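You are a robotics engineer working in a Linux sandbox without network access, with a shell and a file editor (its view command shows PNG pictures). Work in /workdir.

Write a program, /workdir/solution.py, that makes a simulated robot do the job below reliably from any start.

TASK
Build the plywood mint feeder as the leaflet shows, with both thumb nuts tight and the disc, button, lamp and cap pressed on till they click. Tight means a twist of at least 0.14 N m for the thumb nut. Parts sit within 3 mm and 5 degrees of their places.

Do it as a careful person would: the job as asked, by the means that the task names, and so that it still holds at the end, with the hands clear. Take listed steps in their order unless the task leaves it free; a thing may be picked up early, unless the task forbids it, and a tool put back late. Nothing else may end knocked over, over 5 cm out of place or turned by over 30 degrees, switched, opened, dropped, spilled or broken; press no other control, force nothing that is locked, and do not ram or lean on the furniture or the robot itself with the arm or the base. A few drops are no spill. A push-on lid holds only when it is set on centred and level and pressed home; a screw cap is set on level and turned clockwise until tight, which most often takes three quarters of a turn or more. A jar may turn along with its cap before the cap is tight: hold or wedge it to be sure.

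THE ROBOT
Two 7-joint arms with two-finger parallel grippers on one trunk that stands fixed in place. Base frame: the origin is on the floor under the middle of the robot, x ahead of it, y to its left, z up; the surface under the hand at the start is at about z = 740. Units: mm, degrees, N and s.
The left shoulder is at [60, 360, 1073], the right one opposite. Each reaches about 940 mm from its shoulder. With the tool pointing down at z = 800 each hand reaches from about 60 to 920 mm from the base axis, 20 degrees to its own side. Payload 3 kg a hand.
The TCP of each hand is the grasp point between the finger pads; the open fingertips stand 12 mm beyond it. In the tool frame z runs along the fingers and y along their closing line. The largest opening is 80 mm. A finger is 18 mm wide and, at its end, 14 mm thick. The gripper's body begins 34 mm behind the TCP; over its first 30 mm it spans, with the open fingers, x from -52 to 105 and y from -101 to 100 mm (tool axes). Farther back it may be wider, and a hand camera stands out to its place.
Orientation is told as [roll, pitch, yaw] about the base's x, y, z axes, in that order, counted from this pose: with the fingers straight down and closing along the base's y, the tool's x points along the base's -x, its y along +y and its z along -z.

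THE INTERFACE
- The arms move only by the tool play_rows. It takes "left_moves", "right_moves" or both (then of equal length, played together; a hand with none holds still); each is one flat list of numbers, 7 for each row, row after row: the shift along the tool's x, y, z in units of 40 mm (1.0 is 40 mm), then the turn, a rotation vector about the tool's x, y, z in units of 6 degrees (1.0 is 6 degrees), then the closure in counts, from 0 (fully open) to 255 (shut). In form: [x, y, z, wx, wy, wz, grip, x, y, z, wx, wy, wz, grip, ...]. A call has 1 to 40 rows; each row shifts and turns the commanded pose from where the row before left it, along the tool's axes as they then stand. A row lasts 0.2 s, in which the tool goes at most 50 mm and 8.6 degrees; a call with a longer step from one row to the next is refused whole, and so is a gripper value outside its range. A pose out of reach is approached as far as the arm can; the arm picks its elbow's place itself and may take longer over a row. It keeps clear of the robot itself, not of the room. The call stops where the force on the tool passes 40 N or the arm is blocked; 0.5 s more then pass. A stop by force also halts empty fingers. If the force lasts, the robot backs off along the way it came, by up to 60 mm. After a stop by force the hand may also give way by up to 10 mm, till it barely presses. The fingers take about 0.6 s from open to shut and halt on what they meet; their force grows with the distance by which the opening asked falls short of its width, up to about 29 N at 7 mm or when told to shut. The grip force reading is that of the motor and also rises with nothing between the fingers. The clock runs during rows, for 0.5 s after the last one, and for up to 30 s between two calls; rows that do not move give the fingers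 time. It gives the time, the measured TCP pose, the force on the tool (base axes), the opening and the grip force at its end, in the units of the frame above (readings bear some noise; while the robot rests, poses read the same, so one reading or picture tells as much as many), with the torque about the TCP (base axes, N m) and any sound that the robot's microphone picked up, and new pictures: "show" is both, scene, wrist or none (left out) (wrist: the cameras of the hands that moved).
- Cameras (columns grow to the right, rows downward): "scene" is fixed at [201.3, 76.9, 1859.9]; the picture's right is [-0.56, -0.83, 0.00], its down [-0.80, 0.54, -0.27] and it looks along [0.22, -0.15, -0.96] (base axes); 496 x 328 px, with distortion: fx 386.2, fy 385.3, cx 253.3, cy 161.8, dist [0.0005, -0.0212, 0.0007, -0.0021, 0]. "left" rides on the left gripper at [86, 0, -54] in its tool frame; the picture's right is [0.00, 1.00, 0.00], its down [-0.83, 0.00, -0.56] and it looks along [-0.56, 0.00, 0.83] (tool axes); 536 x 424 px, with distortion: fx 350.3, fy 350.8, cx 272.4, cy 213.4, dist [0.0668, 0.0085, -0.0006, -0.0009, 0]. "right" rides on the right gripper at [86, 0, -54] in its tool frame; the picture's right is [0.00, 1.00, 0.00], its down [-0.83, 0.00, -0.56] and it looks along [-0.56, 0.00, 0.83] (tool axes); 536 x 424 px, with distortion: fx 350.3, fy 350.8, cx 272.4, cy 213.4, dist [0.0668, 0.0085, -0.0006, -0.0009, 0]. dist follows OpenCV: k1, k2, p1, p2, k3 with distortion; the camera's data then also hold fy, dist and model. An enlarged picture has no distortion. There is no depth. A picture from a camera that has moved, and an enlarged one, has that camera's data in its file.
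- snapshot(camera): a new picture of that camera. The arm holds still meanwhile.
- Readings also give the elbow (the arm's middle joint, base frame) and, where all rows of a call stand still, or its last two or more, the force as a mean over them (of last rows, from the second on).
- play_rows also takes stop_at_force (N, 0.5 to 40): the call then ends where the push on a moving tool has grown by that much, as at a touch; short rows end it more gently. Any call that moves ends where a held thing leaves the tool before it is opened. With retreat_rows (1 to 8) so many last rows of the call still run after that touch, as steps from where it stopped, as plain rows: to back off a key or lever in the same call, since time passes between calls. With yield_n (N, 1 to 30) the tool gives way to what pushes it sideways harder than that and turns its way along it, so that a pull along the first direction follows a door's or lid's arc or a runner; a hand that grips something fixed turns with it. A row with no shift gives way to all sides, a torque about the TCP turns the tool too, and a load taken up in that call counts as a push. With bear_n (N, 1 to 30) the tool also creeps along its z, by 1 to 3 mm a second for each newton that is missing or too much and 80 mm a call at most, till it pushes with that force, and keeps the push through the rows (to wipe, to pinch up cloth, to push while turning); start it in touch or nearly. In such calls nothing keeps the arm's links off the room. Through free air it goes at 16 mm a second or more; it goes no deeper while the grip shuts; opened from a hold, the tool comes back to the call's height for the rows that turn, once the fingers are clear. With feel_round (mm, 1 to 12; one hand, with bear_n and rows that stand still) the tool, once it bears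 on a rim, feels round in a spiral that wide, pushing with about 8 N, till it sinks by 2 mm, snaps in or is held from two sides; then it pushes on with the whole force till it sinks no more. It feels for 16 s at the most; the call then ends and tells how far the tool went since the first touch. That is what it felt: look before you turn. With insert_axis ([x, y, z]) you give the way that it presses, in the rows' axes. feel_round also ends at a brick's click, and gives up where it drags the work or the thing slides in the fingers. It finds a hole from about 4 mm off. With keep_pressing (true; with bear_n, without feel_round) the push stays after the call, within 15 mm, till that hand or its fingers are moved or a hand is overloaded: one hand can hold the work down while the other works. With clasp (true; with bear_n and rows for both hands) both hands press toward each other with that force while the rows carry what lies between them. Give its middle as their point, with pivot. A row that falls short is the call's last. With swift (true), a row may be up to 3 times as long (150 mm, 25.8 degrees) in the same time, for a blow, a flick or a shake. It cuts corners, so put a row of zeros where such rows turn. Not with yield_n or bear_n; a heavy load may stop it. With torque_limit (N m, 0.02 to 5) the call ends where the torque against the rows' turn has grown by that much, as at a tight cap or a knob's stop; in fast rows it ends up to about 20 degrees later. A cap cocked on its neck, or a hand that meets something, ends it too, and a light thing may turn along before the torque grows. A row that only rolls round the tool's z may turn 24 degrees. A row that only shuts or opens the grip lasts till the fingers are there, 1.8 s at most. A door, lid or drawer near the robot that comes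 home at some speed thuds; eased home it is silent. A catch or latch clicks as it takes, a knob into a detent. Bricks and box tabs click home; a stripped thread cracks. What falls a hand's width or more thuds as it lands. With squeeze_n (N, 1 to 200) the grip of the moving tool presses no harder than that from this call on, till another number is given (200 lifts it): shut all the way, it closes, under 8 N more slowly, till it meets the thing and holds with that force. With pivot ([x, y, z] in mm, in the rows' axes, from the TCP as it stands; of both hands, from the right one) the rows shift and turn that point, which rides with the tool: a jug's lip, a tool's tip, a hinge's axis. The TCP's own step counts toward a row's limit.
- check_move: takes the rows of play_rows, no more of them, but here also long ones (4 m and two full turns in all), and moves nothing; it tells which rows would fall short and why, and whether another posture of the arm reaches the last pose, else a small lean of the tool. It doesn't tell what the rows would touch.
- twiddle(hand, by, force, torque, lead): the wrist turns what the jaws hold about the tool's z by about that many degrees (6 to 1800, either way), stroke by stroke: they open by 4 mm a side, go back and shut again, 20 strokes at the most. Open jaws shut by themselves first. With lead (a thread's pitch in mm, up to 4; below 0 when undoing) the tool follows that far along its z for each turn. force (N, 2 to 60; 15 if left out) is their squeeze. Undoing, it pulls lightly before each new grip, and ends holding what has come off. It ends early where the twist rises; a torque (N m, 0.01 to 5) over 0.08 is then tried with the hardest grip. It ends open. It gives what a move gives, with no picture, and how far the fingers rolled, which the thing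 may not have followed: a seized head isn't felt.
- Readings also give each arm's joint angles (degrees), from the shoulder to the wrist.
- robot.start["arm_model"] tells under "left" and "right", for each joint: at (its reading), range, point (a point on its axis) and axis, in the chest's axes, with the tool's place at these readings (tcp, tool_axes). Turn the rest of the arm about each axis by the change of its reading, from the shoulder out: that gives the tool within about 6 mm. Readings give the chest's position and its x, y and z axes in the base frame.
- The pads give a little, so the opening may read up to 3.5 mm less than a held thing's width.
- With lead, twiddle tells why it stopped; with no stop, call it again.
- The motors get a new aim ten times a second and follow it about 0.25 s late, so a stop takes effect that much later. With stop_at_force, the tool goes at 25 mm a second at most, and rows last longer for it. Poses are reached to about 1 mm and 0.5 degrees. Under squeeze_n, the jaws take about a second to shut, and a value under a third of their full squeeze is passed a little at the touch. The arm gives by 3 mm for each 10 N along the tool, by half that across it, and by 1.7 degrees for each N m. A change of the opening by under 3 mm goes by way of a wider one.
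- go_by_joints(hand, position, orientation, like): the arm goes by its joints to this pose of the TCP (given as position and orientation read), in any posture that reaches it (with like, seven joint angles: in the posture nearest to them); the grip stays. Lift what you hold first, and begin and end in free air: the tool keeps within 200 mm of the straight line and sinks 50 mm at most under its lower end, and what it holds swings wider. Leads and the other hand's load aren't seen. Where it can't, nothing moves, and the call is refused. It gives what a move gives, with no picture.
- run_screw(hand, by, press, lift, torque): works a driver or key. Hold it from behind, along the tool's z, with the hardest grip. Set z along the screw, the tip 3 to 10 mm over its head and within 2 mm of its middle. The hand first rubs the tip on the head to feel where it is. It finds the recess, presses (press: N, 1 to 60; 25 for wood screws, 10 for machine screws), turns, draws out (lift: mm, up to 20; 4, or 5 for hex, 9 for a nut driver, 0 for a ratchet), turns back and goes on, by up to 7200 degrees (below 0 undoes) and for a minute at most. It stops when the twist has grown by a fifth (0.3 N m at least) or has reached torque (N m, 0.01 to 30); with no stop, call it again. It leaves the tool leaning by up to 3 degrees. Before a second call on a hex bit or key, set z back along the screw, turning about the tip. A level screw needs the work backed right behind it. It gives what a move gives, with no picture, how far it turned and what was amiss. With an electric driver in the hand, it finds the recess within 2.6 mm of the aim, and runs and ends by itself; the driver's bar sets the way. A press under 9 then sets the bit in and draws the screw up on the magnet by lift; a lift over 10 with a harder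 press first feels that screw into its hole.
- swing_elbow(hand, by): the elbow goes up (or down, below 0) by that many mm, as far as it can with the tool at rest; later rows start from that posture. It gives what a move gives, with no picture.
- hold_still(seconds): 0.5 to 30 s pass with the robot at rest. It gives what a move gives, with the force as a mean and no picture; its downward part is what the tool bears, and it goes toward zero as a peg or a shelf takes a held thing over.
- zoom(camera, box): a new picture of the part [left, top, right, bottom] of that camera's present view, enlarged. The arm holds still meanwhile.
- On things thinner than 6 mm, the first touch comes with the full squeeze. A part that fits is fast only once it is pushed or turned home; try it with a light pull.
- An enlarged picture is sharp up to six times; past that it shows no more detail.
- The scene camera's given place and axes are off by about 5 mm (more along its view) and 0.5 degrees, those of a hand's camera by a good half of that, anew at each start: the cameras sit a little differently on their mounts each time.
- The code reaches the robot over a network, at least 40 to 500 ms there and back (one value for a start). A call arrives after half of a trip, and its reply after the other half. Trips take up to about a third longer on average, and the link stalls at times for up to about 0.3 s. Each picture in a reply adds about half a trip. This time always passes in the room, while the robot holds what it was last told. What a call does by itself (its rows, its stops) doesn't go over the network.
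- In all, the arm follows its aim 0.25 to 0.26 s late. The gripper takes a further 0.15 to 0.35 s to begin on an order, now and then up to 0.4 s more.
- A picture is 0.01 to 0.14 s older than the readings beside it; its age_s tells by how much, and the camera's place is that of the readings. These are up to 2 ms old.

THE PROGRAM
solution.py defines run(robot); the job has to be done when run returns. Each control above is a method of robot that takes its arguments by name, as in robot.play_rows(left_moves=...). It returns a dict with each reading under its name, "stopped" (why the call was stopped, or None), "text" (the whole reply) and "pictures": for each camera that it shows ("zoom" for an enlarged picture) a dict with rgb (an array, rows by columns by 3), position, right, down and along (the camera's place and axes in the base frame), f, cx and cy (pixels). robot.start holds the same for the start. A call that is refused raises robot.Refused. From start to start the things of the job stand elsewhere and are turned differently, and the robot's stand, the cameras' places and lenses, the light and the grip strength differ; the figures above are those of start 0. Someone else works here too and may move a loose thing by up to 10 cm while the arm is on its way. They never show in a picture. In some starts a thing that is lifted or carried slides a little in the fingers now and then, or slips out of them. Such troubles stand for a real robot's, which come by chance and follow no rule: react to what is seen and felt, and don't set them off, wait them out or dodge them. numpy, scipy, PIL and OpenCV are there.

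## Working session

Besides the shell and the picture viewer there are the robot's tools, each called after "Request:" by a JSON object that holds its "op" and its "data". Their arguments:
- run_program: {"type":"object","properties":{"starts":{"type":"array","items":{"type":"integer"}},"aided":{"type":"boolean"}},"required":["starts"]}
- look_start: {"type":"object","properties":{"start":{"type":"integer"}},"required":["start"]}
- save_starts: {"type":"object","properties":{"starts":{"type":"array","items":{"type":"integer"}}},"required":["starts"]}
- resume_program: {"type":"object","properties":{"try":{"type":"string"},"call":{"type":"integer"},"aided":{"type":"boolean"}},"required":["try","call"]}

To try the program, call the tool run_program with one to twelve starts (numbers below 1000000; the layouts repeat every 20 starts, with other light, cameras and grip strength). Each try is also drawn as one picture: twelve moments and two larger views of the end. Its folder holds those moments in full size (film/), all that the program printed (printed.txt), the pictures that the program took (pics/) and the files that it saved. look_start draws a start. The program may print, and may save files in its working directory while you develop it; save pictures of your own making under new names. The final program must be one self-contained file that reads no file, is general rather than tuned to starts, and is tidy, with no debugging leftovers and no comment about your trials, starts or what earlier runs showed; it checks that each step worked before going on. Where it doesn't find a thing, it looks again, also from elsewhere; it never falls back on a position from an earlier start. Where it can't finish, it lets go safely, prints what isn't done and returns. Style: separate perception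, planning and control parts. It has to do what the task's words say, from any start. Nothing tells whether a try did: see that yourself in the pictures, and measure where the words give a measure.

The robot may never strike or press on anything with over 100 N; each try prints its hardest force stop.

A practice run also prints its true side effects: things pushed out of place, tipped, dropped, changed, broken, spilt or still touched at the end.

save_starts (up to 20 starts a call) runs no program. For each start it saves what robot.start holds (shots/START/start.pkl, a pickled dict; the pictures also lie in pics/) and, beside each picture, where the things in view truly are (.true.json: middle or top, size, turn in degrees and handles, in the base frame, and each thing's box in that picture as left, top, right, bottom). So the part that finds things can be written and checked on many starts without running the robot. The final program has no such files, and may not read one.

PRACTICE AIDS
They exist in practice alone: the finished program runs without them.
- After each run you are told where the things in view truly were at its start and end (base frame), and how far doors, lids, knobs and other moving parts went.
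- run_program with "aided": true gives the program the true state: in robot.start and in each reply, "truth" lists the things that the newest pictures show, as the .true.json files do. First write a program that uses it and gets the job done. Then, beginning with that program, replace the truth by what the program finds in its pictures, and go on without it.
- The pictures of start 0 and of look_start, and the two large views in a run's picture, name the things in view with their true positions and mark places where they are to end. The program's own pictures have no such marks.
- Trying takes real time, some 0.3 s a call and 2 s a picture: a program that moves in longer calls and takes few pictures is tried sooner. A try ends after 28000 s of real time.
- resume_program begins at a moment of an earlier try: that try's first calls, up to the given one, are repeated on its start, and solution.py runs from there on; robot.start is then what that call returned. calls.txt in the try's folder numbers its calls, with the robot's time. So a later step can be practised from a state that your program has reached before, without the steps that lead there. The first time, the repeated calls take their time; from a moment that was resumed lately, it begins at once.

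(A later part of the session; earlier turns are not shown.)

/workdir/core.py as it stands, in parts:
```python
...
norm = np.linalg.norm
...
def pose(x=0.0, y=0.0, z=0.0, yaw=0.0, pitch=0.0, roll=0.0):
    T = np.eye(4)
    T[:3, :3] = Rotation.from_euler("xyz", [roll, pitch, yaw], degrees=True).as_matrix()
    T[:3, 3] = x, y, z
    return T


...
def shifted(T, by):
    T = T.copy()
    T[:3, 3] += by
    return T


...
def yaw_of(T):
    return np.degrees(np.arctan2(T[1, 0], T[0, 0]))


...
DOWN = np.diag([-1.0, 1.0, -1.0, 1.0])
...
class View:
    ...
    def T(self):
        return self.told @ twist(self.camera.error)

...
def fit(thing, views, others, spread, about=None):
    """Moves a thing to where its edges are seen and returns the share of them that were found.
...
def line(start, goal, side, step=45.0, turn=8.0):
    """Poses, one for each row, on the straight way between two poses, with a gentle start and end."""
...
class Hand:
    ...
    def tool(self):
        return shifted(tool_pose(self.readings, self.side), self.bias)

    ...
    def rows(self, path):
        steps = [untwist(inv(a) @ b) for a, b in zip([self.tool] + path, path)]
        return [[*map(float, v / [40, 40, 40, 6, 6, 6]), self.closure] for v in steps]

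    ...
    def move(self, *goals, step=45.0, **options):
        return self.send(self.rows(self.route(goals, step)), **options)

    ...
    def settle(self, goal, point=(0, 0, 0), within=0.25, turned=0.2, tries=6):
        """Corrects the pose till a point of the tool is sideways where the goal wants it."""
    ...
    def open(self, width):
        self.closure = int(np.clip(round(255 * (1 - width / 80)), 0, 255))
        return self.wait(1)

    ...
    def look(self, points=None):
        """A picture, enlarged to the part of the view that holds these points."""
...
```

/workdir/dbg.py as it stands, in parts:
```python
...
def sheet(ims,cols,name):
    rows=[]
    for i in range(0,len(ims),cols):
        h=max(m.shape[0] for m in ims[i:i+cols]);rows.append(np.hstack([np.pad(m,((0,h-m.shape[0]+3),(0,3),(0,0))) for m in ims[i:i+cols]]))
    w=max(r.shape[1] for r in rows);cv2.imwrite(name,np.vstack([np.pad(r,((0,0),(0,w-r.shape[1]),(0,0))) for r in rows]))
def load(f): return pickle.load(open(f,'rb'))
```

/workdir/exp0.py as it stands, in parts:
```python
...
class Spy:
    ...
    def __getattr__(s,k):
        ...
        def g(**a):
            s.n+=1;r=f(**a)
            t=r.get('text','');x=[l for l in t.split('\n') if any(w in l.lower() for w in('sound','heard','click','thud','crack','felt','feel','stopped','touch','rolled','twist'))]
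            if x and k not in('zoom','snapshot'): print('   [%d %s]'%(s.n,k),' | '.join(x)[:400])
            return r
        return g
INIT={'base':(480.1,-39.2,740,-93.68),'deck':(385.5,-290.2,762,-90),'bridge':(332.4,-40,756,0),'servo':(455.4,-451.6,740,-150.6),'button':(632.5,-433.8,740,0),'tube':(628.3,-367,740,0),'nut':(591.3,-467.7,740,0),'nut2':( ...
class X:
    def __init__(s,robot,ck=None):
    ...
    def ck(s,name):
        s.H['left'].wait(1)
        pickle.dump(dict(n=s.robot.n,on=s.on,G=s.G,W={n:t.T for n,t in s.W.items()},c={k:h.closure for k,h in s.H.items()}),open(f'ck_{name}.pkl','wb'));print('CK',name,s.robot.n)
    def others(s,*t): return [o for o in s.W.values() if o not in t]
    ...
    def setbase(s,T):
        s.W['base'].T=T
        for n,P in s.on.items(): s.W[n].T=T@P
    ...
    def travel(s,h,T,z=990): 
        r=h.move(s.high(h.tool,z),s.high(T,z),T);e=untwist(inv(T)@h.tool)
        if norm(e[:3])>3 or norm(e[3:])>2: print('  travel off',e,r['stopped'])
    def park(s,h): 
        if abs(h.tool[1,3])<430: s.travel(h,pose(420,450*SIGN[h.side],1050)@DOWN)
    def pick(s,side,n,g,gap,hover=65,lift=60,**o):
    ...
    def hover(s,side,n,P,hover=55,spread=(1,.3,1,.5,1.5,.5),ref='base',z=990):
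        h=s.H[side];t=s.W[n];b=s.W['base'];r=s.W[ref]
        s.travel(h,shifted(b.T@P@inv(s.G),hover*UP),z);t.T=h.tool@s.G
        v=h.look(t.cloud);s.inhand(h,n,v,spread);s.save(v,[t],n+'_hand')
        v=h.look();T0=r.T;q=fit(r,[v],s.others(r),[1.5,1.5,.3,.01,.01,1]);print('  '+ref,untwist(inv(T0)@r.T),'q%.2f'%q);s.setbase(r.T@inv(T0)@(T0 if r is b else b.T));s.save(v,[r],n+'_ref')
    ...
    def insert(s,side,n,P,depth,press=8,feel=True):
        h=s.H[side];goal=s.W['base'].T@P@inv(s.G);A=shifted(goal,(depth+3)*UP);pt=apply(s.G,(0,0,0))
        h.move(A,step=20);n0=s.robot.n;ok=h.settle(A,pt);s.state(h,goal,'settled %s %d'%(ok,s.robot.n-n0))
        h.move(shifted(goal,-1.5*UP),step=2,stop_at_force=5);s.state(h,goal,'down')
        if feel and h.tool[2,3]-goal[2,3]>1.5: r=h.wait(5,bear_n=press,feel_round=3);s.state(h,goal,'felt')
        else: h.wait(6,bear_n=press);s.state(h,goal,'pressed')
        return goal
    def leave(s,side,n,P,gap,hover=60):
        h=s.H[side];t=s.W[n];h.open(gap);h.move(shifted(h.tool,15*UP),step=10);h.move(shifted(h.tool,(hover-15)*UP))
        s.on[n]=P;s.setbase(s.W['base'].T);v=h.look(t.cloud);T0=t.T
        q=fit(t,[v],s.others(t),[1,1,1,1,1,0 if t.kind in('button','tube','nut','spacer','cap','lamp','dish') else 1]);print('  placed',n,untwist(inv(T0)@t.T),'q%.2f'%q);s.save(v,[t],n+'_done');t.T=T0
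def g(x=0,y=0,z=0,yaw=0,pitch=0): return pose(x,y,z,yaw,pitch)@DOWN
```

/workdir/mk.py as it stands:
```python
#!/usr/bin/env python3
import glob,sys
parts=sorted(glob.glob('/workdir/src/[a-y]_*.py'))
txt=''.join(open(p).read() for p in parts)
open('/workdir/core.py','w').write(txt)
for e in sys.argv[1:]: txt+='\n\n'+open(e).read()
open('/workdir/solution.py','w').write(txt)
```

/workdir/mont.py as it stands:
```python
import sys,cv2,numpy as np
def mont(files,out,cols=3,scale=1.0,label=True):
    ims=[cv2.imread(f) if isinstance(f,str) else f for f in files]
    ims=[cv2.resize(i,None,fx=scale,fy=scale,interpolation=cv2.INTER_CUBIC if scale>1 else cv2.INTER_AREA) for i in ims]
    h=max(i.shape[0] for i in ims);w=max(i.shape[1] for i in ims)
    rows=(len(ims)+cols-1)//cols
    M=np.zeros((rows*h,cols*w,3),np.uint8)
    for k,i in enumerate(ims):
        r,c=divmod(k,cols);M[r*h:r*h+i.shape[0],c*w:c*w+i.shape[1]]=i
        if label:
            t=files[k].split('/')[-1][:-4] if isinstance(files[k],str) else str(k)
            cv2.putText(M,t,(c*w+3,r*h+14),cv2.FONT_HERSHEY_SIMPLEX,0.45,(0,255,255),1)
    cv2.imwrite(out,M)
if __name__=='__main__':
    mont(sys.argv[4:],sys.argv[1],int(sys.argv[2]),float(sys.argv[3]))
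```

View /workdir/v/a.png

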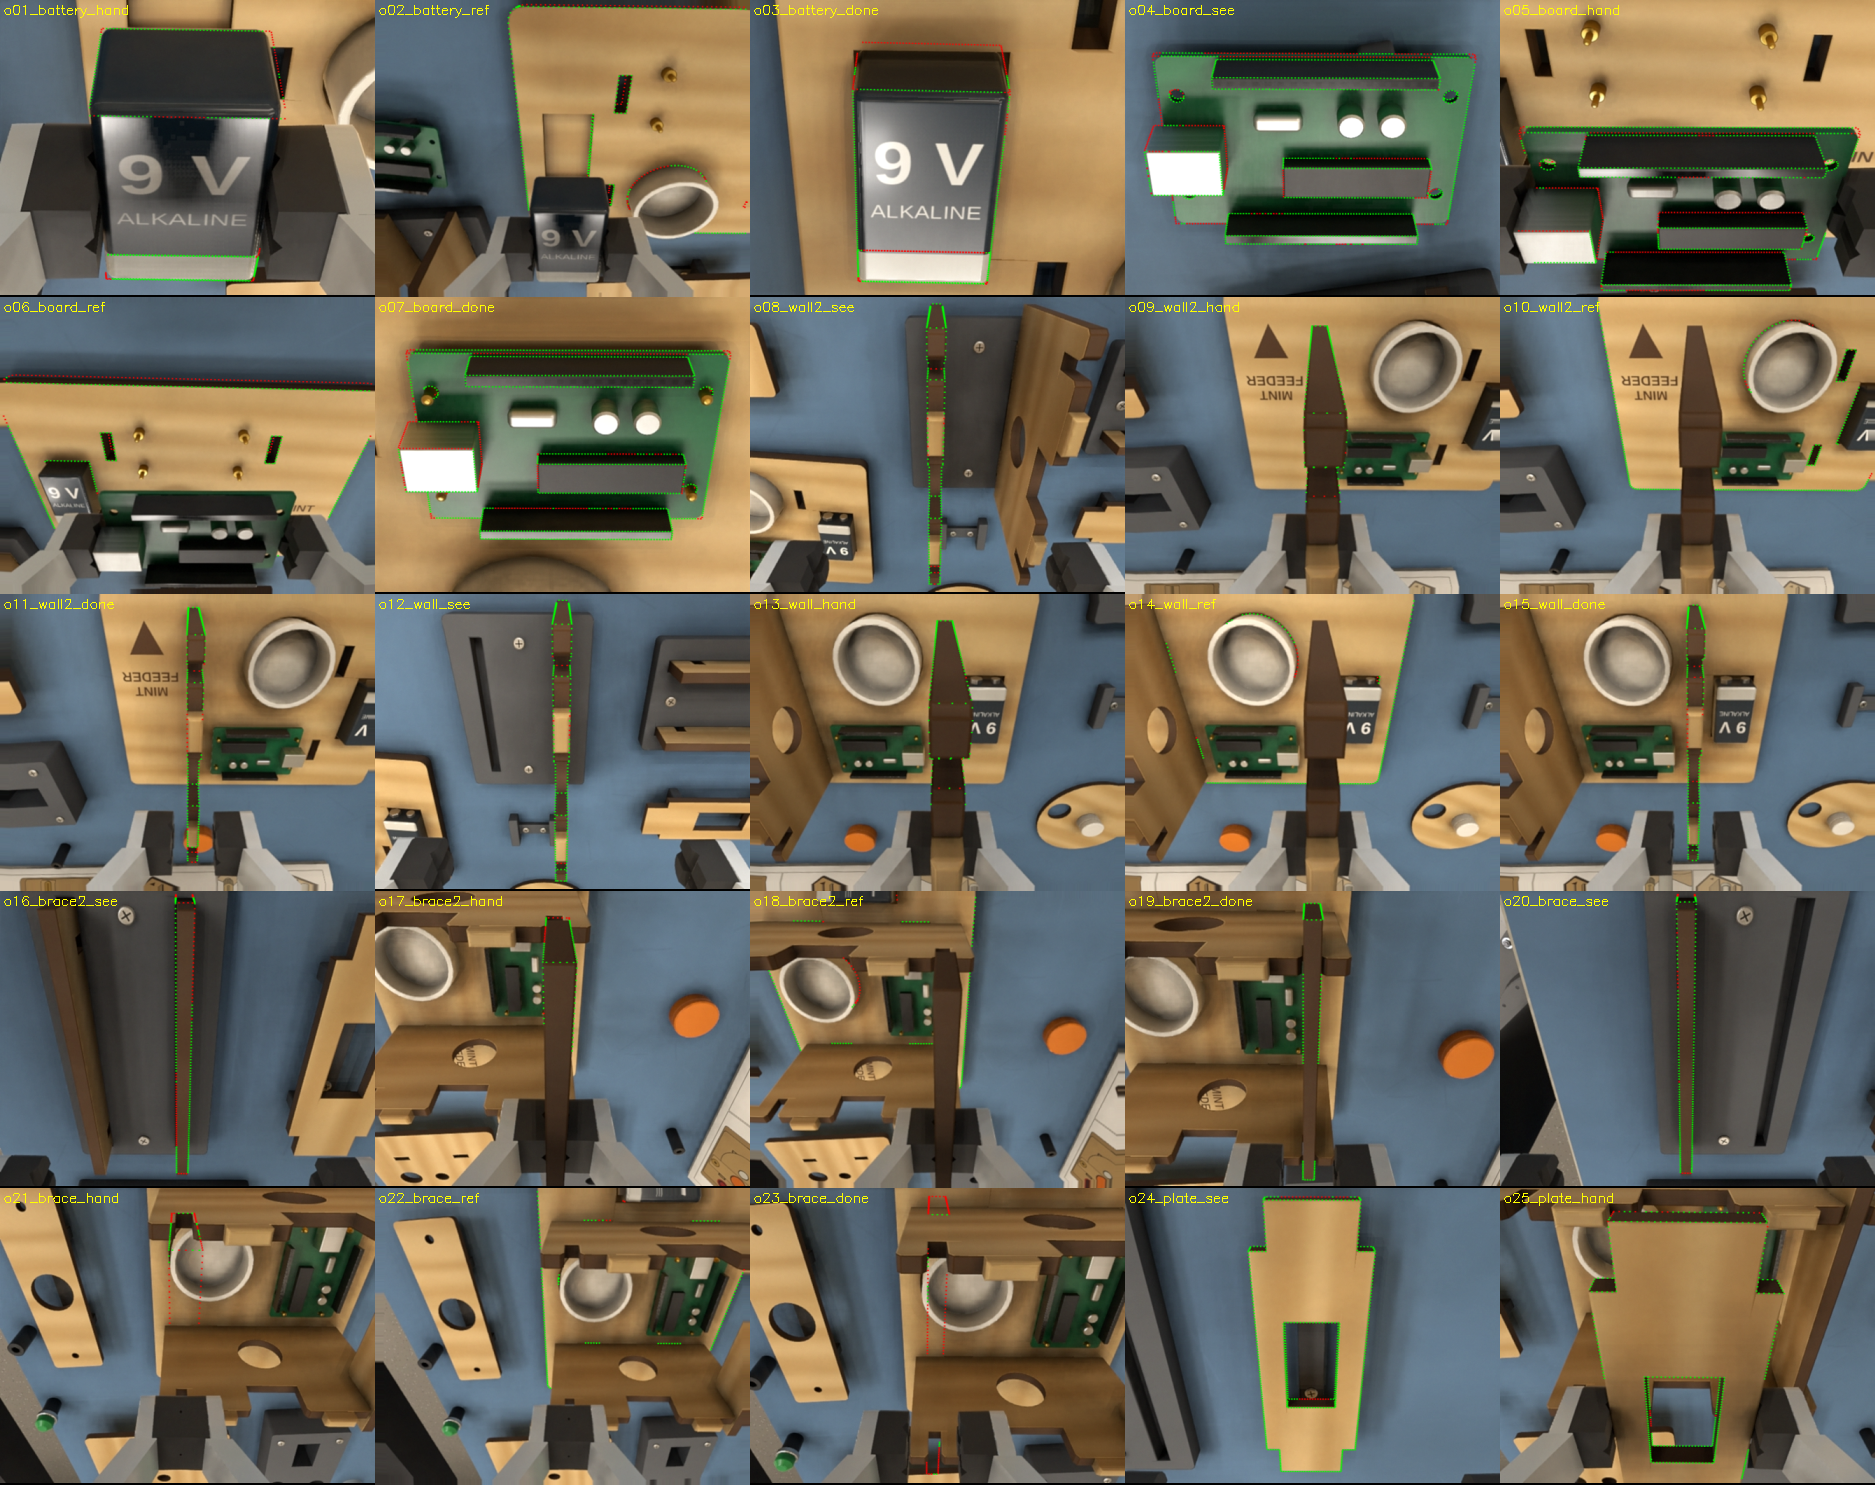

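```bash
cd /workdir && grep -n -A4 "^brace seen" runs/010_start0/printed.txt | cut -c1-300; sed -n 170,184p runs/010_start0/calls.txt; grep -c "" runs/010_start0/printed.txt; grep "\[[0-9]* " runs/010_start0/printed.txt | cut -c1-160 | head -20
```

```text
53:brace seen [-2.41 -0.2   0.   -0.    0.    0.1 ] q0.87
54-  shut w 0.0 F [ 0.4  0.4 -0.6] M [-0.01  0.01  0.  ] gf 22.0 off [ -1.62   0.79 -49.34  -0.3    0.2    0.3 ]
55-  lifted w 0.0 F [-0.1 -0.2  0.6] M [ 0.   -0.01  0.01]
56-  in hand [-1.38 -0.09 -0.3   0.09 -1.93 -0.26] q0.31
57-  base [-0.   -0.27  0.22  0.   -0.   -0.01] q0.96
170 259.4 s play_rows
171 259.6 s zoom
172 261.3 s play_rows
173 262.4 s play_rows
174 263.2 s play_rows
175 264.1 s play_rows
176 264.9 s play_rows
177 265.8 s play_rows
178 267.0 s play_rows
179 268.1 s play_rows
180 269.1 s play_rows
181 270.4 s play_rows
182 274.6 s play_rows
183 274.8 s zoom
184 275.2 s snapshot
85
   settled False 6 above 8.03 side [-0.52  0.19] rot [ 0.38 -0.15  0.35] F [ 0.6 -0.7 -0.3] M [-0.01 -0.04  0.01] w 25.8
   [54 play_rows] stopped in row 6 (left hand): the force on the tool changed by as much as was asked; the commanded pose now lies on the row's line, as far alo
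   down above 2.13 side [-0.    0.68] rot [ 0.15  0.35 -0.25] F [-0.7  0.8  0.9] M [ 0.03 -0.04  0.01] w 25.8
   [55 play_rows] the left tool went since the first touch: [-4.3, 2.5, -0.7]
   felt above 1.33 side [-3.9  -1.91] rot [-0.05  0.65  2.04] F [-3.6 -1.3  9.6] M [ 0.01 -0.12  0.09] w 25.8
  shut w 68.8 F [ 0.  -0.1 -0.3] M [ 0.02  0.03 -0.01] gf 29.0 off [ 0.53  0.39  0.43 -0.3  -0.1   0.09]
  lifted w 68.8 F [ 0.3  0.1 -0.2] M [-0.03  0.    0.03]
   settled False 6 above 8.33 side [ 0.94 -0.63] rot [-0.33  0.12 -0.17] F [ 0.2 -0.1 -0.7] M [-0.03 -0.01 -0.02] w 68.8
   [83 play_rows] stopped in row 7 (left hand): the force on the tool changed by as much as was asked; the commanded pose now lies on the row's line, as far alo
   pressed above 0.23 side [0.12 0.4 ] rot [ 0.07 -0.08  0.13] F [-1.3  4.1  6.9] M [-0.12  0.08  0.13] w 68.8
  placed board [ 0.62 -0.02  0.27  0.1  -0.1  -0.13] q0.79
wall2 seen [ 0.07  0.25  0.   -0.   -0.    0.11] q0.96
  shut w 5.7 F [ 0.5 -0.2  0.2] M [0.   0.   0.02] gf 28.7 off [0.02 0.26 0.44 0.1  0.1  0.21]
  lifted w 5.7 F [ 0.   0.3 -0.4] M [ 0.01  0.03 -0.02]
  base [ 0.92 -0.27 -0.05 -0.   -0.   -0.  ] q0.95
   settled False 6 above 12.23 side [0.17 0.33] rot [ 0.05  0.24 -0.16] F [ 0.7  1.  -0.8] M [ 0.03  0.01 -0.02] w 5.7
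   [111 play_rows] stopped in row 9 (left hand): the force on the tool changed by as much as was asked; the commanded pose now lies on the row's line, as far al
   down above 0.93 side [ 0.03 -0.17] rot [-0.15 -0.36 -0.17] F [-0.7  1.8  0. ] M [0.01 0.07 0.04] w 5.7
   pressed above 0.63 side [-0.38 -0.34] rot [-0.25 -0.26 -0.17] F [-2.5  2.3  7.7] M [ 0.14  0.19 -0.02] w 5.7
  placed wall2 [ 0.39 -0.55  0.8  -0.25 -0.06  0.03] q0.90
```

```bash
cd /workdir && cat > e2.py <<'E'
def run(robot):
    x=X(robot);h=x.H['left'];out=[]
    def chk(T):
        A=shifted(T,[0,0,200]);P=line(h.tool,A,'left',300,30)+line(A,T,'left',70)
        return robot.check_move(left_moves=[v for r in h.rows(P) for v in r])['text']
    print(chk(pose(338,305,767,-90)@DOWN))
    print(chk(pose(338,305,767,90)@DOWN))
    for X_ in(200,250,300,350):
        for Y in(-200,-100,0,100,200,300,400,500):
            o=[]
            for yaw in(-180,-90,0,90):
                t=chk(pose(X_,Y,760,yaw)@DOWN);out.append((X_,Y,yaw,t))
    pickle.dump(out,open('chk.pkl','wb'))
    r=h.move(pose(338,305,900,-90)@DOWN,pose(338,305,767,-90)@DOWN);print(r['text'])
E
python3 mk.py exp0.py e2.py
```

```text
(no output)
```

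Request:
{"op": "run_program", "data": {"starts": [0]}}

```text
start 0: the program ran to its end; ended at 28 s after 131 calls; force stops 1, the hardest at 40 N; side effects: fd brace1 is still touched; picture: runs/011_start0/film.png
truly, at the start (base frame, mm): feeder base middle [480.0, -39.0, 751.0], turned -94.0 degrees; side wall middle [370.0, 175.0, 790.0], turned -90.0 degrees; cross brace middle [338.0, 305.0, 758.0], turned -90.0 degrees; side wall middle [370.0, 125.0, 790.0], turned -90.0 degrees; cross brace middle [382.0, 305.0, 758.0], turned -90.0 degrees; servo plate middle [460.0, 305.0, 759.0], turned -90.0 degrees; controller board middle [489.0, 151.0, 756.0], turned -101.0 degrees; block battery middle [523.0, 308.0, 749.0], turned 94.0 degrees; catch dish middle [624.0, -5.0, 750.0], turned -93.0 degrees; hopper bridge middle [332.0, -40.0, 759.0], turned 0.0 degrees; feeder deck middle [385.0, -290.0, 785.0], turned -90.0 degrees; servo middle [455.0, -451.0, 766.0], turned -151.0 degrees; spacer middle [649.0, -254.0, 752.0], turned 100.0 degrees; spacer middle [289.0, -85.0, 752.0], turned 11.0 degrees; hopper tube middle [628.0, -367.0, 782.0], turned 48.0 degrees; start button middle [632.0, -434.0, 756.0], turned -32.0 degrees
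truly, at the end (base frame, mm): feeder base middle [480.0, -39.0, 751.0], turned -94.0 degrees; side wall middle [370.0, 175.0, 790.0], turned -90.0 degrees; side wall middle [370.0, 125.0, 790.0], turned -90.0 degrees; servo plate middle [460.0, 305.0, 759.0], turned -90.0 degrees; controller board middle [489.0, 151.0, 756.0], turned -101.0 degrees; block battery middle [523.0, 308.0, 749.0], turned 94.0 degrees; catch dish middle [624.0, -5.0, 750.0], turned -93.0 degrees; hopper bridge middle [332.0, -40.0, 759.0], turned 0.0 degrees; feeder deck middle [385.0, -290.0, 785.0], turned -90.0 degrees; servo middle [455.0, -451.0, 766.0], turned -151.0 degrees; spacer middle [649.0, -254.0, 752.0], turned 100.0 degrees; spacer middle [289.0, -85.0, 752.0], turned 11.0 degrees; hopper tube middle [628.0, -367.0, 782.0], turned 48.0 degrees; start button middle [632.0, -434.0, 756.0], turned -32.0 degrees; pilot lamp middle [281.0, -176.0, 756.0], turned 117.0 degrees; thumb nut middle [376.0, -410.0, 747.0], turned -163.0 degrees
every row is in reach
every row is in reach
   [1 play_rows] stopped in row 18 (left hand): the force on the tool passed its limit at 40 N (the readings are from after the stop); the commanded pose is now the measured one
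clock: 27.5
left_position: [338.7, 304.4, 785.0]
left_orientation: [0.2, 0.1, -90.1]
left_contact_force: [0.2, 0.4, 1.0]
left_moment: [0.02, -0.07, 0.0]
left_width: 79.9
left_gripper_force: 0.0
left_joint angles: [108.2, 38.9, -70.4, 165.1, 90.6, 36.1, -138.0]
left_elbow: [64.2, 125.2, 1301.8]
right_position: [507.7, -301.7, 1027.2]
right_orientation: [0.0, -0.1, 0.0]
right_contact_force: [-0.1, 0.6, -0.3]
right_moment: [-0.02, -0.02, -0.04]
right_width: 79.6
right_gripper_force: 0.1
right_joint angles: [3.1, -13.4, 4.2, 140.4, 1.2, 52.9, 6.4]
right_elbow: [68.4, -352.2, 1399.0]
left joints allow a turn about the tool's z of: [70.0, -250.0]
chest position: [0.0, 0.3, 1073.1]
chest axes: [[1.0, 0.0, 0.0002], [0.0, 1.0, -0.0001], [-0.0002, 0.0001, 1.0]]
stops so far: 1, the hardest at 40 N
stopped in row 18 (left hand): the force on the tool passed its limit at 40 N (the readings are from after the stop); the commanded pose is now the measured one
```

```bash
cd /workdir && python3 - <<'E'
import pickle,re,numpy as np
o=pickle.load(open('runs/011_start0/chk.pkl','rb'))
for X in (200,250,300,350):
    print(X,' | '.join(' '.join('ok' if 'every' in t else re.search(r'row (\d+)',t).group(1).rjust(2) for x,y,w,t in o if x==X and y==Y) for Y in(-200,-100,0,100,200,300,400,500)))
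seen=set()
for x,y,w,t in o:
    k=re.sub(r'[\d.]+','',t)
    if k not in seen and len(seen)<7: seen.add(k);print(x,y,w,t[:500])
m=pickle.load(open('shots/0/start.pkl','rb'))['arm_model']['left'];P=np.array(m['point']);A=np.array(m['axis'])
print(np.linalg.norm(np.diff(np.vstack([P,m['tcp']]),axis=0),axis=1))
E
```

```text
200 ok ok ok ok | ok ok ok ok | ok ok ok ok | ok ok ok ok |  7  5  3 10 |  7  4  3  4 |  7  4  3  4 |  7  4  3  4
250 ok ok ok ok | ok ok ok ok | ok ok ok ok | ok ok ok ok | 10  7  5  7 |  7  5  3  5 |  7  5  3  5 |  8  6  4  6
300 ok ok ok ok | ok ok ok ok | ok ok ok ok | ok ok ok ok | ok ok ok ok |  9  7  5  7 |  9  7  5  7 | 11 ok ok ok
350  7  4  3  9 | ok ok ok ok | ok ok ok ok | ok ok ok ok | ok ok ok ok | ok ok ok ok | 12 ok ok ok | ok ok ok ok
200 -200 -180 every row is in reach
200 200 -180 left hand would fall short: row 7, 8, 9, 10, 11, 12, 13 (row 7: the arm would meet the robot's body; short by 4.0 mm and 2.0 degrees; another posture of the arm reaches the last pose)
200 200 -90 left hand would fall short: row 5, 6, 7, 8, 9, 10 (row 5: joint 2, 4 at its end (1 is at the shoulder); short by 25.0 mm and 5.0 degrees; another posture of the arm reaches the last pose)
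200 300 -180 left hand would fall short: row 7, 8, 9, 10, 11, 12, 13 (row 7: joint 2, 4 at its end (1 is at the shoulder); short by 49.0 mm and 18.0 degrees; no clear posture reaches the last pose from here; it does with the tool turned by [15.0, 0.0, 0.0] degrees about the base axes)
200 300 -90 left hand would fall short: row 4, 5, 6, 7, 8, 9, 10 (row 4: joint 2, 4 at its end (1 is at the shoulder); short by 28.0 mm and 5.0 degrees; no clear posture reaches the last pose from here)
200 300 0 left hand would fall short: row 3, 4, 5, 6, 7, 8 (row 3: joint 2, 4 at its end (1 is at the shoulder); short by 76.0 mm and 0.0 degrees; no clear posture reaches the last pose from here; it does with the tool turned by [0.0, 30.0, 0.0] degrees about the base axes)
200 400 -180 left hand would fall short: row 7, 8, 9, 10, 11, 12, 13 (row 7: joint 2, 4 at its end (1 is at the shoulder); short by 69.0 mm and 25.0 degrees; no clear posture reaches the last pose from here; it does with the tool turned by [-11.0, 11.0, 0.0] degrees about the base axes)
[  0.         316.00287973  82.55579931 392.72291759   0.
 138.56456979 100.        ]
```

```bash
cd /workdir && python3 - <<'E'
s=open('exp0.py').read()
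a=s.index("            t=r.get('text','')");b=s.index("            return r\n        return g")
s=s[:a]+'''            t=r.get('text','');x=[l for l in t.split('\\n') if l and not l.startswith(('clock','left_','right_','chest','stops so far','left joints','right joints','stopped in row'))]
            ex={q:v for q,v in r.items() if not q.startswith(('clock','left_','right_','chest','text','pictures','stopped','truth'))}
            if (x or ex) and k not in('zoom','snapshot','check_move'): print('   [%d %s]'%(s.n,k),' | '.join(x)[:400],ex)
            if r.get('stopped') and 'as much as was asked' not in r['stopped']: print('   STOP',r['stopped'][:200])
'''+s[b:]
s=s.replace("if feel and h.tool[2,3]-goal[2,3]>1.5:","if feel and h.tool[2,3]-goal[2,3]>depth-2:")
s=s.replace("ok=h.settle(A,pt)","ok=h.settle(A,pt,tries=3)")
open('exp0.py','w').write(s)
E
cat > e1.py <<'E'
def run(robot):
    x=X(robot,'/workdir/runs/010_start0/ck_servo.pkl');x.W['nut2'].T=pose(376,-410,740)
    x.on.pop('brace');x.W['brace'].T=pose(338,305,743,-90);x.setbase(pose(473,-38,740,-94))
    def rest(side,n,P,depth,gap,press=8,**k):
        x.hover(side,n,P,**k);x.insert(side,n,P,depth,press);x.leave(side,n,P,gap);x.ck(n)
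    x.park(x.H['right']);h=x.H['right'];x.travel(h,pose(473,-60,930,0)@DOWN);b=x.W['base'];v=h.look();print(fit(b,[v],x.others(b),[2,2,.01,.01,.01,1]),b.T[:3,3],yaw_of(b.T));x.setbase(b.T)
    x.pick('right','brace',g(0,0,24,yaw=180),18);rest('right','brace',pose(0,-54,61,180),30,16,20)
    R=(1,.3,1,.5,1.5,0)
    x.pick('right','deck',g(26,57,30,yaw=-24.5+180),20,hover=100);P=pose(0,0,91)
    x.hover('right','deck',P,spread=(1,1,1,2,2,2));x.ck('deckhover');x.insert('right','deck',P,6,12);x.leave('right','deck',P,16,100);x.ck('deck')
    x.pick('right','button',g(z=34),30);rest('right','button',pose(73,-22,79,93),18,26,20,spread=R,ref='deck')
    x.pick('right','lamp',g(z=34),30);rest('right','lamp',pose(73,22,79,93),18,26,20,spread=R,ref='deck')
    x.pick('left','disc',g(z=18.5,yaw=90),36);rest('left','disc',pose(-10,0,97.5),8,32,20,ref='deck',spread=(1,.3,1,.5,1.5,2))
E
python3 mk.py exp0.py e1.py
```

```text
(no output)
```

Request:
{"op": "resume_program", "data": {"try": "010_start0", "call": 255}}

```text
start 0: the program ran to its end; ended at 595 s after 134 calls; force stops 8, the hardest at 60 N; side effects: none; picture: runs/012_start0/film.png
truly, at the start (base frame, mm): feeder base middle [480.0, -39.0, 751.0], turned -94.0 degrees; side wall middle [370.0, 175.0, 790.0], turned -90.0 degrees; cross brace middle [338.0, 305.0, 758.0], turned -90.0 degrees; side wall middle [370.0, 125.0, 790.0], turned -90.0 degrees; cross brace middle [382.0, 305.0, 758.0], turned -90.0 degrees; servo plate middle [460.0, 305.0, 759.0], turned -90.0 degrees; controller board middle [489.0, 151.0, 756.0], turned -101.0 degrees; block battery middle [523.0, 308.0, 749.0], turned 94.0 degrees; catch dish middle [624.0, -5.0, 750.0], turned -93.0 degrees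; hopper bridge middle [332.0, -40.0, 759.0], turned 0.0 degrees; feeder deck middle [385.0, -290.0, 785.0], turned -90.0 degrees; servo middle [455.0, -451.0, 766.0], turned -151.0 degrees; spacer middle [649.0, -254.0, 752.0], turned 100.0 degrees; spacer middle [289.0, -85.0, 752.0], turned 11.0 degrees; hopper tube middle [628.0, -367.0, 782.0], turned 48.0 degrees; start button middle [632.0, -434.0, 756.0], turned -32.0 degrees
truly, at the end (base frame, mm): feeder base middle [476.0, -37.0, 751.0], turned -94.0 degrees; side wall middle [484.0, -10.0, 772.0], turned 1.0 degrees; cross brace middle [386.0, -42.0, 753.0], turned -77.0 degrees; side wall middle [468.0, -135.0, 755.0], turned 40.0 degrees; cross brace middle [382.0, 305.0, 758.0], turned -90.0 degrees; servo plate middle [472.0, -19.0, 777.0], turned -100.0 degrees; block battery middle [478.0, 41.0, 756.0], turned -94.0 degrees; hopper bridge middle [332.0, -40.0, 759.0], turned 0.0 degrees; feeder deck middle [472.0, -24.0, 838.0], turned -90.0 degrees; spacer middle [649.0, -254.0, 752.0], turned 100.0 degrees; hopper tube middle [628.0, -366.0, 782.0], turned 48.0 degrees; start button middle [632.0, -434.0, 756.0], turned -32.0 degrees; thumb nut middle [376.0, -410.0, 747.0], turned -163.0 degrees; thumb nut middle [591.0, -467.0, 747.0], turned 174.0 degrees; pocket disc middle [476.0, -23.0, 834.0], turned -95.0 degrees; hopper cap middle [638.0, -92.0, 746.0], turned -157.0 degrees
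'}
  shut w 21.1 F [-0.4  0.5 -0.3] M [-0.02 -0.02  0.02] gf 28.9 off [-0.27 -0.24  0.16  0.1  -0.    0.08]
   [373 play_rows]  {"left joints allow a turn about the tool's z of": [180.0, -160.0], 'stops so far': '8, the hardest at 60 N'}
   [374 play_rows]  {"left joints allow a turn about the tool's z of": [190.0, -160.0], 'stops so far': '8, the hardest at 60 N'}
   [375 play_rows]  {"left joints allow a turn about the tool's z of": [190.0, -160.0], 'stops so far': '8, the hardest at 60 N'}
  lifted w 21.1 F [-1.1  0.3 -0.6] M [ 0.03 -0.02 -0.01]
   [376 play_rows]  {"left joints allow a turn about the tool's z of": [230.0, -120.0], 'stops so far': '8, the hardest at 60 N'}
  in hand [ 0.38 -0.33  0.47 -0.09  0.07 -0.35] q0.87
  deck [ 0.27  0.86  0.09  0.   -0.    0.99] q0.07
   [379 play_rows]  {"left joints allow a turn about the tool's z of": [240.0, -120.0], 'stops so far': '8, the hardest at 60 N'}
   [380 play_rows]  {"left joints allow a turn about the tool's z of": [240.0, -120.0], 'stops so far': '8, the hardest at 60 N'}
   [381 play_rows]  {"left joints allow a turn about the tool's z of": [240.0, -120.0], 'stops so far': '8, the hardest at 60 N'}
   [382 play_rows]  {"left joints allow a turn about the tool's z of": [240.0, -120.0], 'stops so far': '8, the hardest at 60 N'}
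   settled False 3 above 11.14 side [0.25 0.08] rot [0.11 0.47 0.11] F [-0.5  0.6  0. ] M [-0.01 -0.03  0.02] w 21.1
   [383 play_rows]  {"left joints allow a turn about the tool's z of": [240.0, -120.0], 'stops so far': '8, the hardest at 60 N'}
   down above -2.36 side [-0.74  0.18] rot [ 0.01 -0.13  0.11] F [-0.6  0.2 -0.3] M [-0.01 -0.05  0.03] w 21.1
   [384 play_rows]  {"left joints allow a turn about the tool's z of": [230.0, -120.0], 'stops so far': '8, the hardest at 60 N'}
   pressed above -11.76 side [-2.05 -0.09] rot [-0.49 -0.23  0.01] F [-0.4  1.2 18.2] M [0.36 0.08 0.  ] w 21.1
   [385 play_rows]  {"left joints allow a turn about the tool's z of": [230.0, -120.0], 'stops so far': '8, the hardest at 60 N'}
   [386 play_rows]  {"left joints allow a turn about the tool's z of": [240.0, -120.0], 'stops so far': '8, the hardest at 60 N'}
   [387 play_rows]  {"left joints allow a turn about the tool's z of": [240.0, -120.0], 'stops so far': '8, the hardest at 60 N'}
  placed disc [-0.74 -2.09 -0.99  0.89 -0.09  0.05] q0.23
   [389 play_rows]  {"left joints allow a turn about the tool's z of": [240.0, -120.0], 'stops so far': '8, the hardest at 60 N'}
CK disc 389
```

```bash
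cd /workdir/runs/012_start0 && cut -c1-220 printed.txt | head -44; python3 ../../mont.py ../../v/a.png 5 0.65 $(ls o*.png | head -25)
```

```text
   [256 play_rows]  {"right joints allow a turn about the tool's z of": [180.0, -250.0], 'stops so far': '6, the hardest at 60 N'}
   [257 play_rows]  {"right joints allow a turn about the tool's z of": [80.0, -250.0], 'stops so far': '6, the hardest at 60 N'}
0.381215778226669 [476.24 -37.92 740.  ] -94.23147249352633
   [259 play_rows] right hand out of reach, approached as far as the arm can: row 12 (row 12: the arm would meet the other arm; short by 4.0 mm and 1.0 degrees) {'right hand out of reach, approached as far as the arm can
  travel off [ 108.38  -41.45 -158.58    0.07    0.12   26.8 ] None
brace seen [ 0.51  0.64  0.   -0.    0.    0.1 ] q0.46
   [261 play_rows]  {"right joints allow a turn about the tool's z of": [120.0, -240.0], 'stops so far': '6, the hardest at 60 N'}
   [262 play_rows] right hand out of reach, approached as far as the arm can: row 1 (row 1: the arm would meet the other arm; short by 10.0 mm and 1.0 degrees) {'right hand out of reach, approached as far as the arm can'
   [263 play_rows]  {"right joints allow a turn about the tool's z of": [150.0, -210.0], 'stops so far': '6, the hardest at 60 N'}
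   [264 play_rows]  {"right joints allow a turn about the tool's z of": [150.0, -210.0], 'stops so far': '6, the hardest at 60 N'}
   [265 play_rows]  {"right joints allow a turn about the tool's z of": [150.0, -210.0], 'stops so far': '6, the hardest at 60 N'}
   [266 play_rows]  {"right joints allow a turn about the tool's z of": [150.0, -210.0], 'stops so far': '6, the hardest at 60 N'}
   [267 play_rows]  {"right joints allow a turn about the tool's z of": [150.0, -210.0], 'stops so far': '6, the hardest at 60 N'}
  shut w 0.1 F [ 0.8  0.2 -0.7] M [-0.01  0.03 -0.01] gf 22.7 off [-1.15 -0.34 -0.2  -0.2   0.3   0.1 ]
   [268 play_rows]  {"right joints allow a turn about the tool's z of": [150.0, -210.0], 'stops so far': '6, the hardest at 60 N'}
   [269 play_rows]  {"right joints allow a turn about the tool's z of": [140.0, -210.0], 'stops so far': '6, the hardest at 60 N'}
   [270 play_rows]  {"right joints allow a turn about the tool's z of": [140.0, -210.0], 'stops so far': '6, the hardest at 60 N'}
  lifted w 0.1 F [ 0.6 -0.9 -0.5] M [ 0.01  0.01 -0.01]
   [271 play_rows] right hand out of reach, approached as far as the arm can: row 4 (row 4: the arm would meet the other arm; short by 41.0 mm and 0.0 degrees) {'right hand out of reach, approached as far as the arm can'
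  travel off [ 332.02 -107.91  -52.3     0.31   -0.01  175.77] None
  in hand [-0.74  0.65  0.01  0.57 -0.48  1.91] q0.24
  base [ 0. -0.  0. -0.  0.  0.] q0.00
   [274 play_rows]  {"right joints allow a turn about the tool's z of": [30.0, -350.0], 'stops so far': '6, the hardest at 60 N'}
   [275 play_rows]  {"right joints allow a turn about the tool's z of": [30.0, -350.0], 'stops so far': '6, the hardest at 60 N'}
   [276 play_rows]  {"right joints allow a turn about the tool's z of": [30.0, -350.0], 'stops so far': '6, the hardest at 60 N'}
   [277 play_rows]  {"right joints allow a turn about the tool's z of": [30.0, -350.0], 'stops so far': '6, the hardest at 60 N'}
   settled False 3 above 33.05 side [-0.27  0.09] rot [-0.13  0.23  0.08] F [-0.6  0.5 -0.7] M [-0.03 -0.03 -0.01] w 0.1
   [278 play_rows]  {"right joints allow a turn about the tool's z of": [30.0, -360.0], 'stops so far': '6, the hardest at 60 N'}
   down above -0.85 side [-0.34 -0.06] rot [ 0.17 -0.17  0.08] F [ 0.  -0.5 -0.5] M [-0.01  0.    0.  ] w 0.1
   [279 play_rows]  {"right joints allow a turn about the tool's z of": [30.0, -360.0], 'stops so far': '6, the hardest at 60 N'}
   pressed above -10.45 side [0.22 0.72] rot [0.17 0.03 0.08] F [-2.9 -2.1 20.7] M [-0.03  0.1  -0.02] w 0.1
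   [280 play_rows]  {"right joints allow a turn about the tool's z of": [30.0, -360.0], 'stops so far': '6, the hardest at 60 N'}
   [281 play_rows]  {"right joints allow a turn about the tool's z of": [30.0, -360.0], 'stops so far': '6, the hardest at 60 N'}
   [282 play_rows]  {"right joints allow a turn about the tool's z of": [20.0, -340.0], 'stops so far': '6, the hardest at 60 N'}
  placed brace [0.03 0.65 0.01 0.41 0.   0.84] q0.25
   [284 play_rows]  {"left joints allow a turn about the tool's z of": [240.0, -180.0], 'stops so far': '6, the hardest at 60 N'}
CK brace 284
   [285 play_rows]  {"right joints allow a turn about the tool's z of": [220.0, -140.0], 'stops so far': '6, the hardest at 60 N'}
deck seen [-0.34  0.04 -0.    0.   -0.    0.07] q0.88
   [287 play_rows]  {"right joints allow a turn about the tool's z of": [220.0, -140.0], 'stops so far': '6, the hardest at 60 N'}
   [288 play_rows]  {"right joints allow a turn about the tool's z of": [160.0, -200.0], 'stops so far': '6, the hardest at 60 N'}
   [289 play_rows]  {"right joints allow a turn about the tool's z of": [160.0, -200.0], 'stops so far': '6, the hardest at 60 N'}
   [290 play_rows]  {"right joints allow a turn about the tool's z of": [160.0, -200.0], 'stops so far': '6, the hardest at 60 N'}
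   [291 play_rows]  {"right joints allow a turn about the tool's z of": [160.0, -200.0], 'stops so far': '6, the hardest at 60 N'}
```

View /workdir/v/a.png

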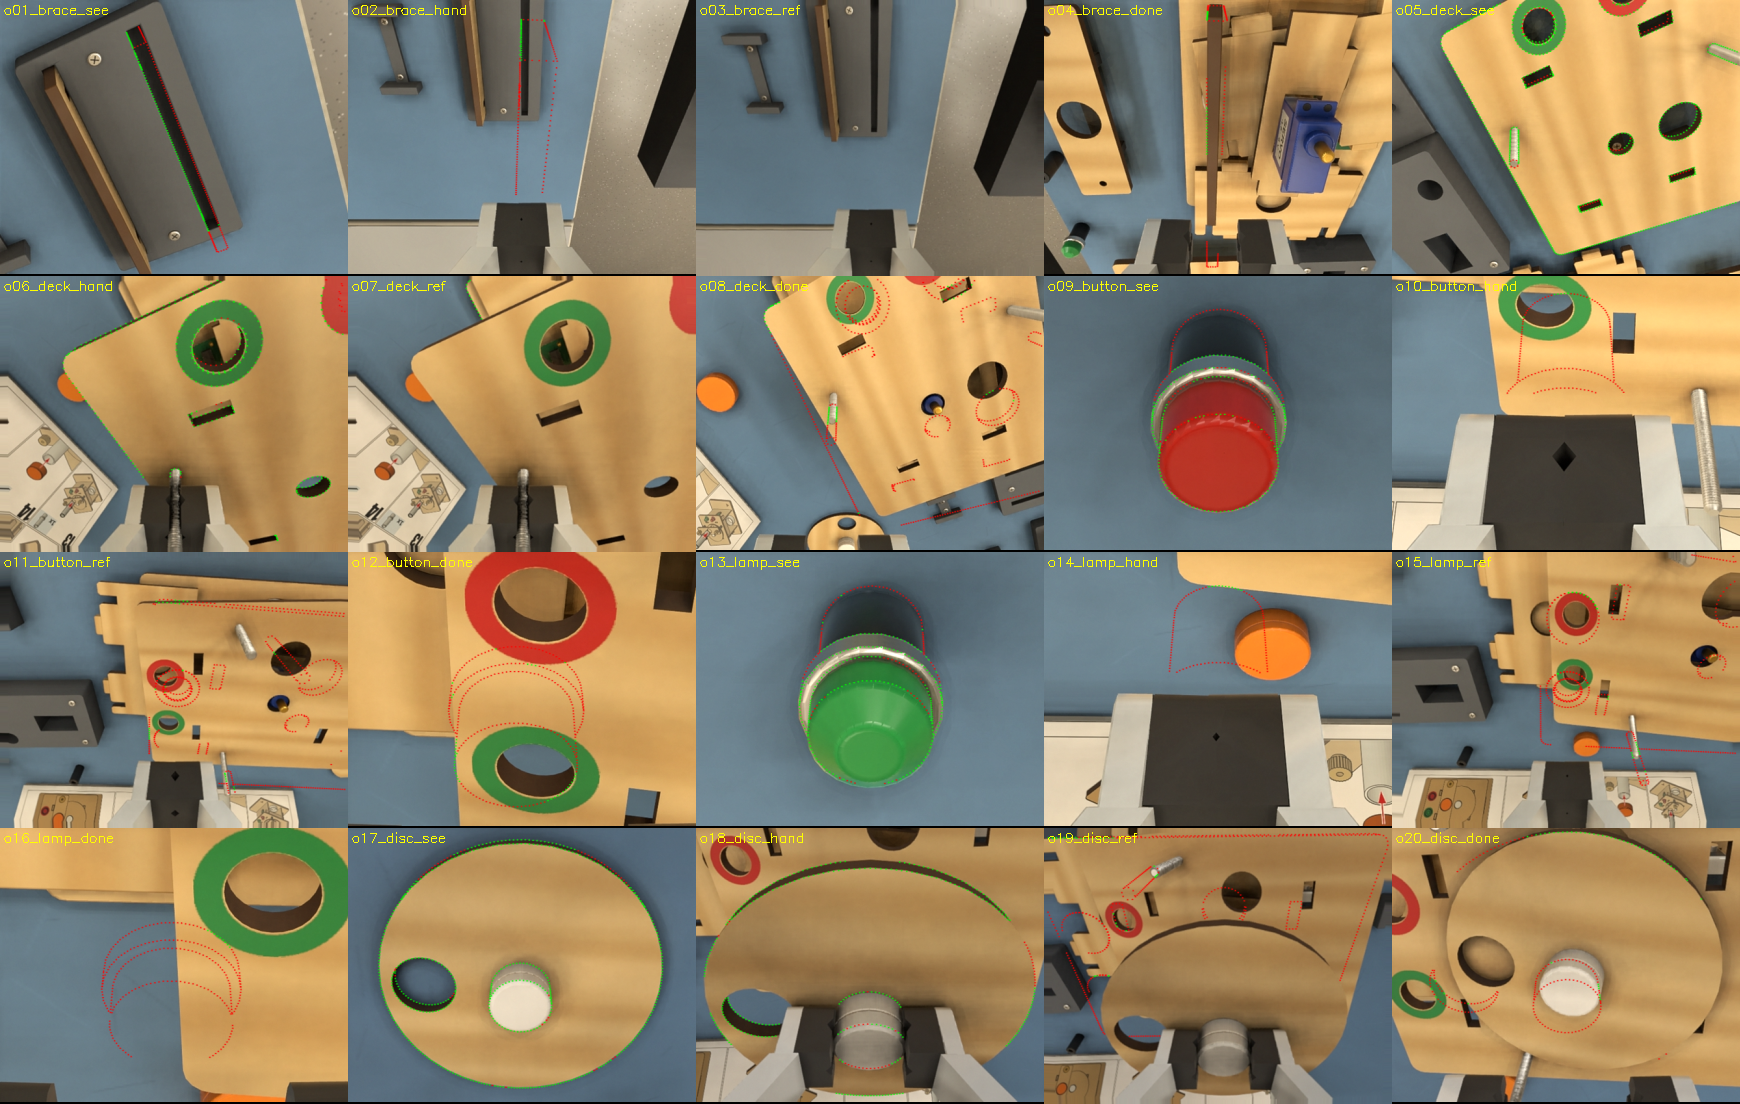

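```bash
cd /workdir && grep -v "joints allow\|stops so far" runs/012_start0/printed.txt | cut -c1-170 | sed -n '13,40p'; grep "STOP\|out of reach" runs/012_start0/printed.txt | cut -c1-200 | tail -5
python3 - <<'E'
s=open('exp0.py').read()
s=s.replace("if not q.startswith(('clock','left_','right_','chest','text','pictures','stopped','truth'))}","if not q.startswith(('clock','left','right','chest','text','pictures','stop','truth'))}")
open('exp0.py','w').write(s)
E
```

```text
CK brace 284
deck seen [-0.34  0.04 -0.    0.   -0.    0.07] q0.88
  shut w 4.1 F [-0.4 -0.3  0.2] M [0.06 0.01 0.  ] gf 29.1 off [-0.26 -0.29  0.2   0.2   0.2  -0.23]
  lifted w 4.1 F [-0.1 -0.1 -2. ] M [-0.07 -0.05 -0.03]
  in hand [ 0.06 -0.18 -0.    0.36 -0.49  1.34] q0.92
  base [-0.58  0.09  0.   -0.    0.    0.07] q1.00
CK deckhover 300
   settled False 3 above 8.78 side [0.84 0.65] rot [-0.13 -0.39  0.07] F [-0.3  0.  -1. ] M [-0.04 -0.04  0.03] w 4.0
   down above -1.62 side [-0.11 -0.21] rot [-0.13  0.11  0.08] F [ 0.1 -0.1 -0.7] M [-0.04 -0.07 -0.03] w 4.0
   pressed above -10.72 side [-0.73 -0.67] rot [-1.13 -0.09  0.08] F [-0.2  0.6  7.1] M [ 0.3   0.41 -0.02] w 4.9
  placed deck [ 0.29 -0.09 -0.66 -1.01  1.34 -0.82] q0.09
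CK deck 311
button seen [-0.14  0.06  0.    0.   -0.   -0.  ] q0.63
   STOP stopped in row 1 (right hand): the force on the tool passed its limit at 51 N (the readings are from after the stop); the commanded pose is now the measured one
  shut w 0.1 F [-4.  -9.1 35.8] M [2.32 0.12 0.33] gf 21.8 off [ -2.99  -1.31 -15.01  -2.1   -0.6   -0.21]
   STOP stopped in row 2 (right hand): the force on the tool passed its limit at 43 N (the readings are from after the stop); the commanded pose is now the measured one
  lifted w 0.1 F [-0.4  0.  -0.2] M [-0.01  0.01 -0.02]
  in hand [ 0.61 -0.06  0.52  0.09  0.66 -0.  ] q0.05
  deck [-0.5  -1.58 -0.03  0.    0.   -0.91] q0.05
   settled False 3 above 20.72 side [-0.27  0.08] rot [-0.12  0.26 -0.17] F [-0.3 -0.1 -0.2] M [-0.01  0.01 -0.02] w 0.1
   down above -1.68 side [-0.72 -0.23] rot [-0.12  0.26 -0.27] F [ 0.   0.1 -0.2] M [-0.01  0.01  0.  ] w 0.1
   pressed above -37.08 side [-0.82 -0.46] rot [-0.22  0.26 -0.17] F [ 0.6  0.  -0.9] M [ 0.01 -0.04 -0.03] w 0.1
  placed button [ 0.46 -1.09  0.78  0.11  0.2   0.  ] q0.15
CK button 337
lamp seen [-0.48 -0.17  0.    0.    0.   -0.  ] q0.67
  shut w 0.5 F [-0.3 -0.6 -0.5] M [0.   0.04 0.01] gf 21.2 off [ -0.53  -0.08 -36.13   0.    -0.    -0.  ]
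  lifted w 0.5 F [ 0.2 -0.1 -0.3] M [ 0.01  0.02 -0.02]
  in hand [-0.9  -0.01 -0.84  0.02 -0.92 -0.  ] q0.10
   [342 play_rows] right hand out of reach, approached as far as the arm can: row 1 (row 1: joint 4 at its end (1 is at the shoulder); short by 7.0 mm and 0.0 degrees) {'right hand out of reach, appro
   [343 play_rows] right hand out of reach, approached as far as the arm can: row 1 (row 1: joint 4 at its end (1 is at the shoulder); short by 8.0 mm and 0.0 degrees) {'right hand out of reach, appro
   [344 play_rows] right hand out of reach, approached as far as the arm can: row 1 (row 1: joint 4 at its end (1 is at the shoulder); short by 8.0 mm and 0.0 degrees) {'right hand out of reach, appro
   [345 play_rows] right hand out of reach, approached as far as the arm can: row 1 (row 1: joint 4 at its end (1 is at the shoulder); short by 8.0 mm and 0.0 degrees) {'right hand out of reach, appro
   [347 play_rows] right hand out of reach, approached as far as the arm can: row 2 (row 2: joint 4 at its end (1 is at the shoulder); short by 6.0 mm and 0.0 degrees) {'right hand out of reach, appro
```

```bash
cd /workdir
python3 - <<'E'
import glob;from dbg import *
ims=[]
for s,i,k in((20,0,'left'),(20,1,'right'),(20,0,'right'),(22,1,'right'),(25,0,'left'),(37,1,'left')):
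    Sv=load(glob.glob(f'runs/00[78]_start{s}')[0]+'/survey.pkl');ims.append(Sv[i]['pictures'][k]['rgb'][:,:,::-1])
sheet(ims,3,'v/a.png')
for s in range(20,40):
    Sv=load(glob.glob(f'runs/00[78]_start{s}')[0]+'/survey.pkl');A={}
    for i,r in enumerate(Sv):
        for t in r['truth']: A.setdefault(t['name'],{}).setdefault(tuple(t['centre']),[]).append(i)
    for n,d in A.items():
        if len(d)>(2 if n in('side wall','cross brace','spacer','thumb nut') else 1): print(s,n,d)
E
```

```text
(no output)
```

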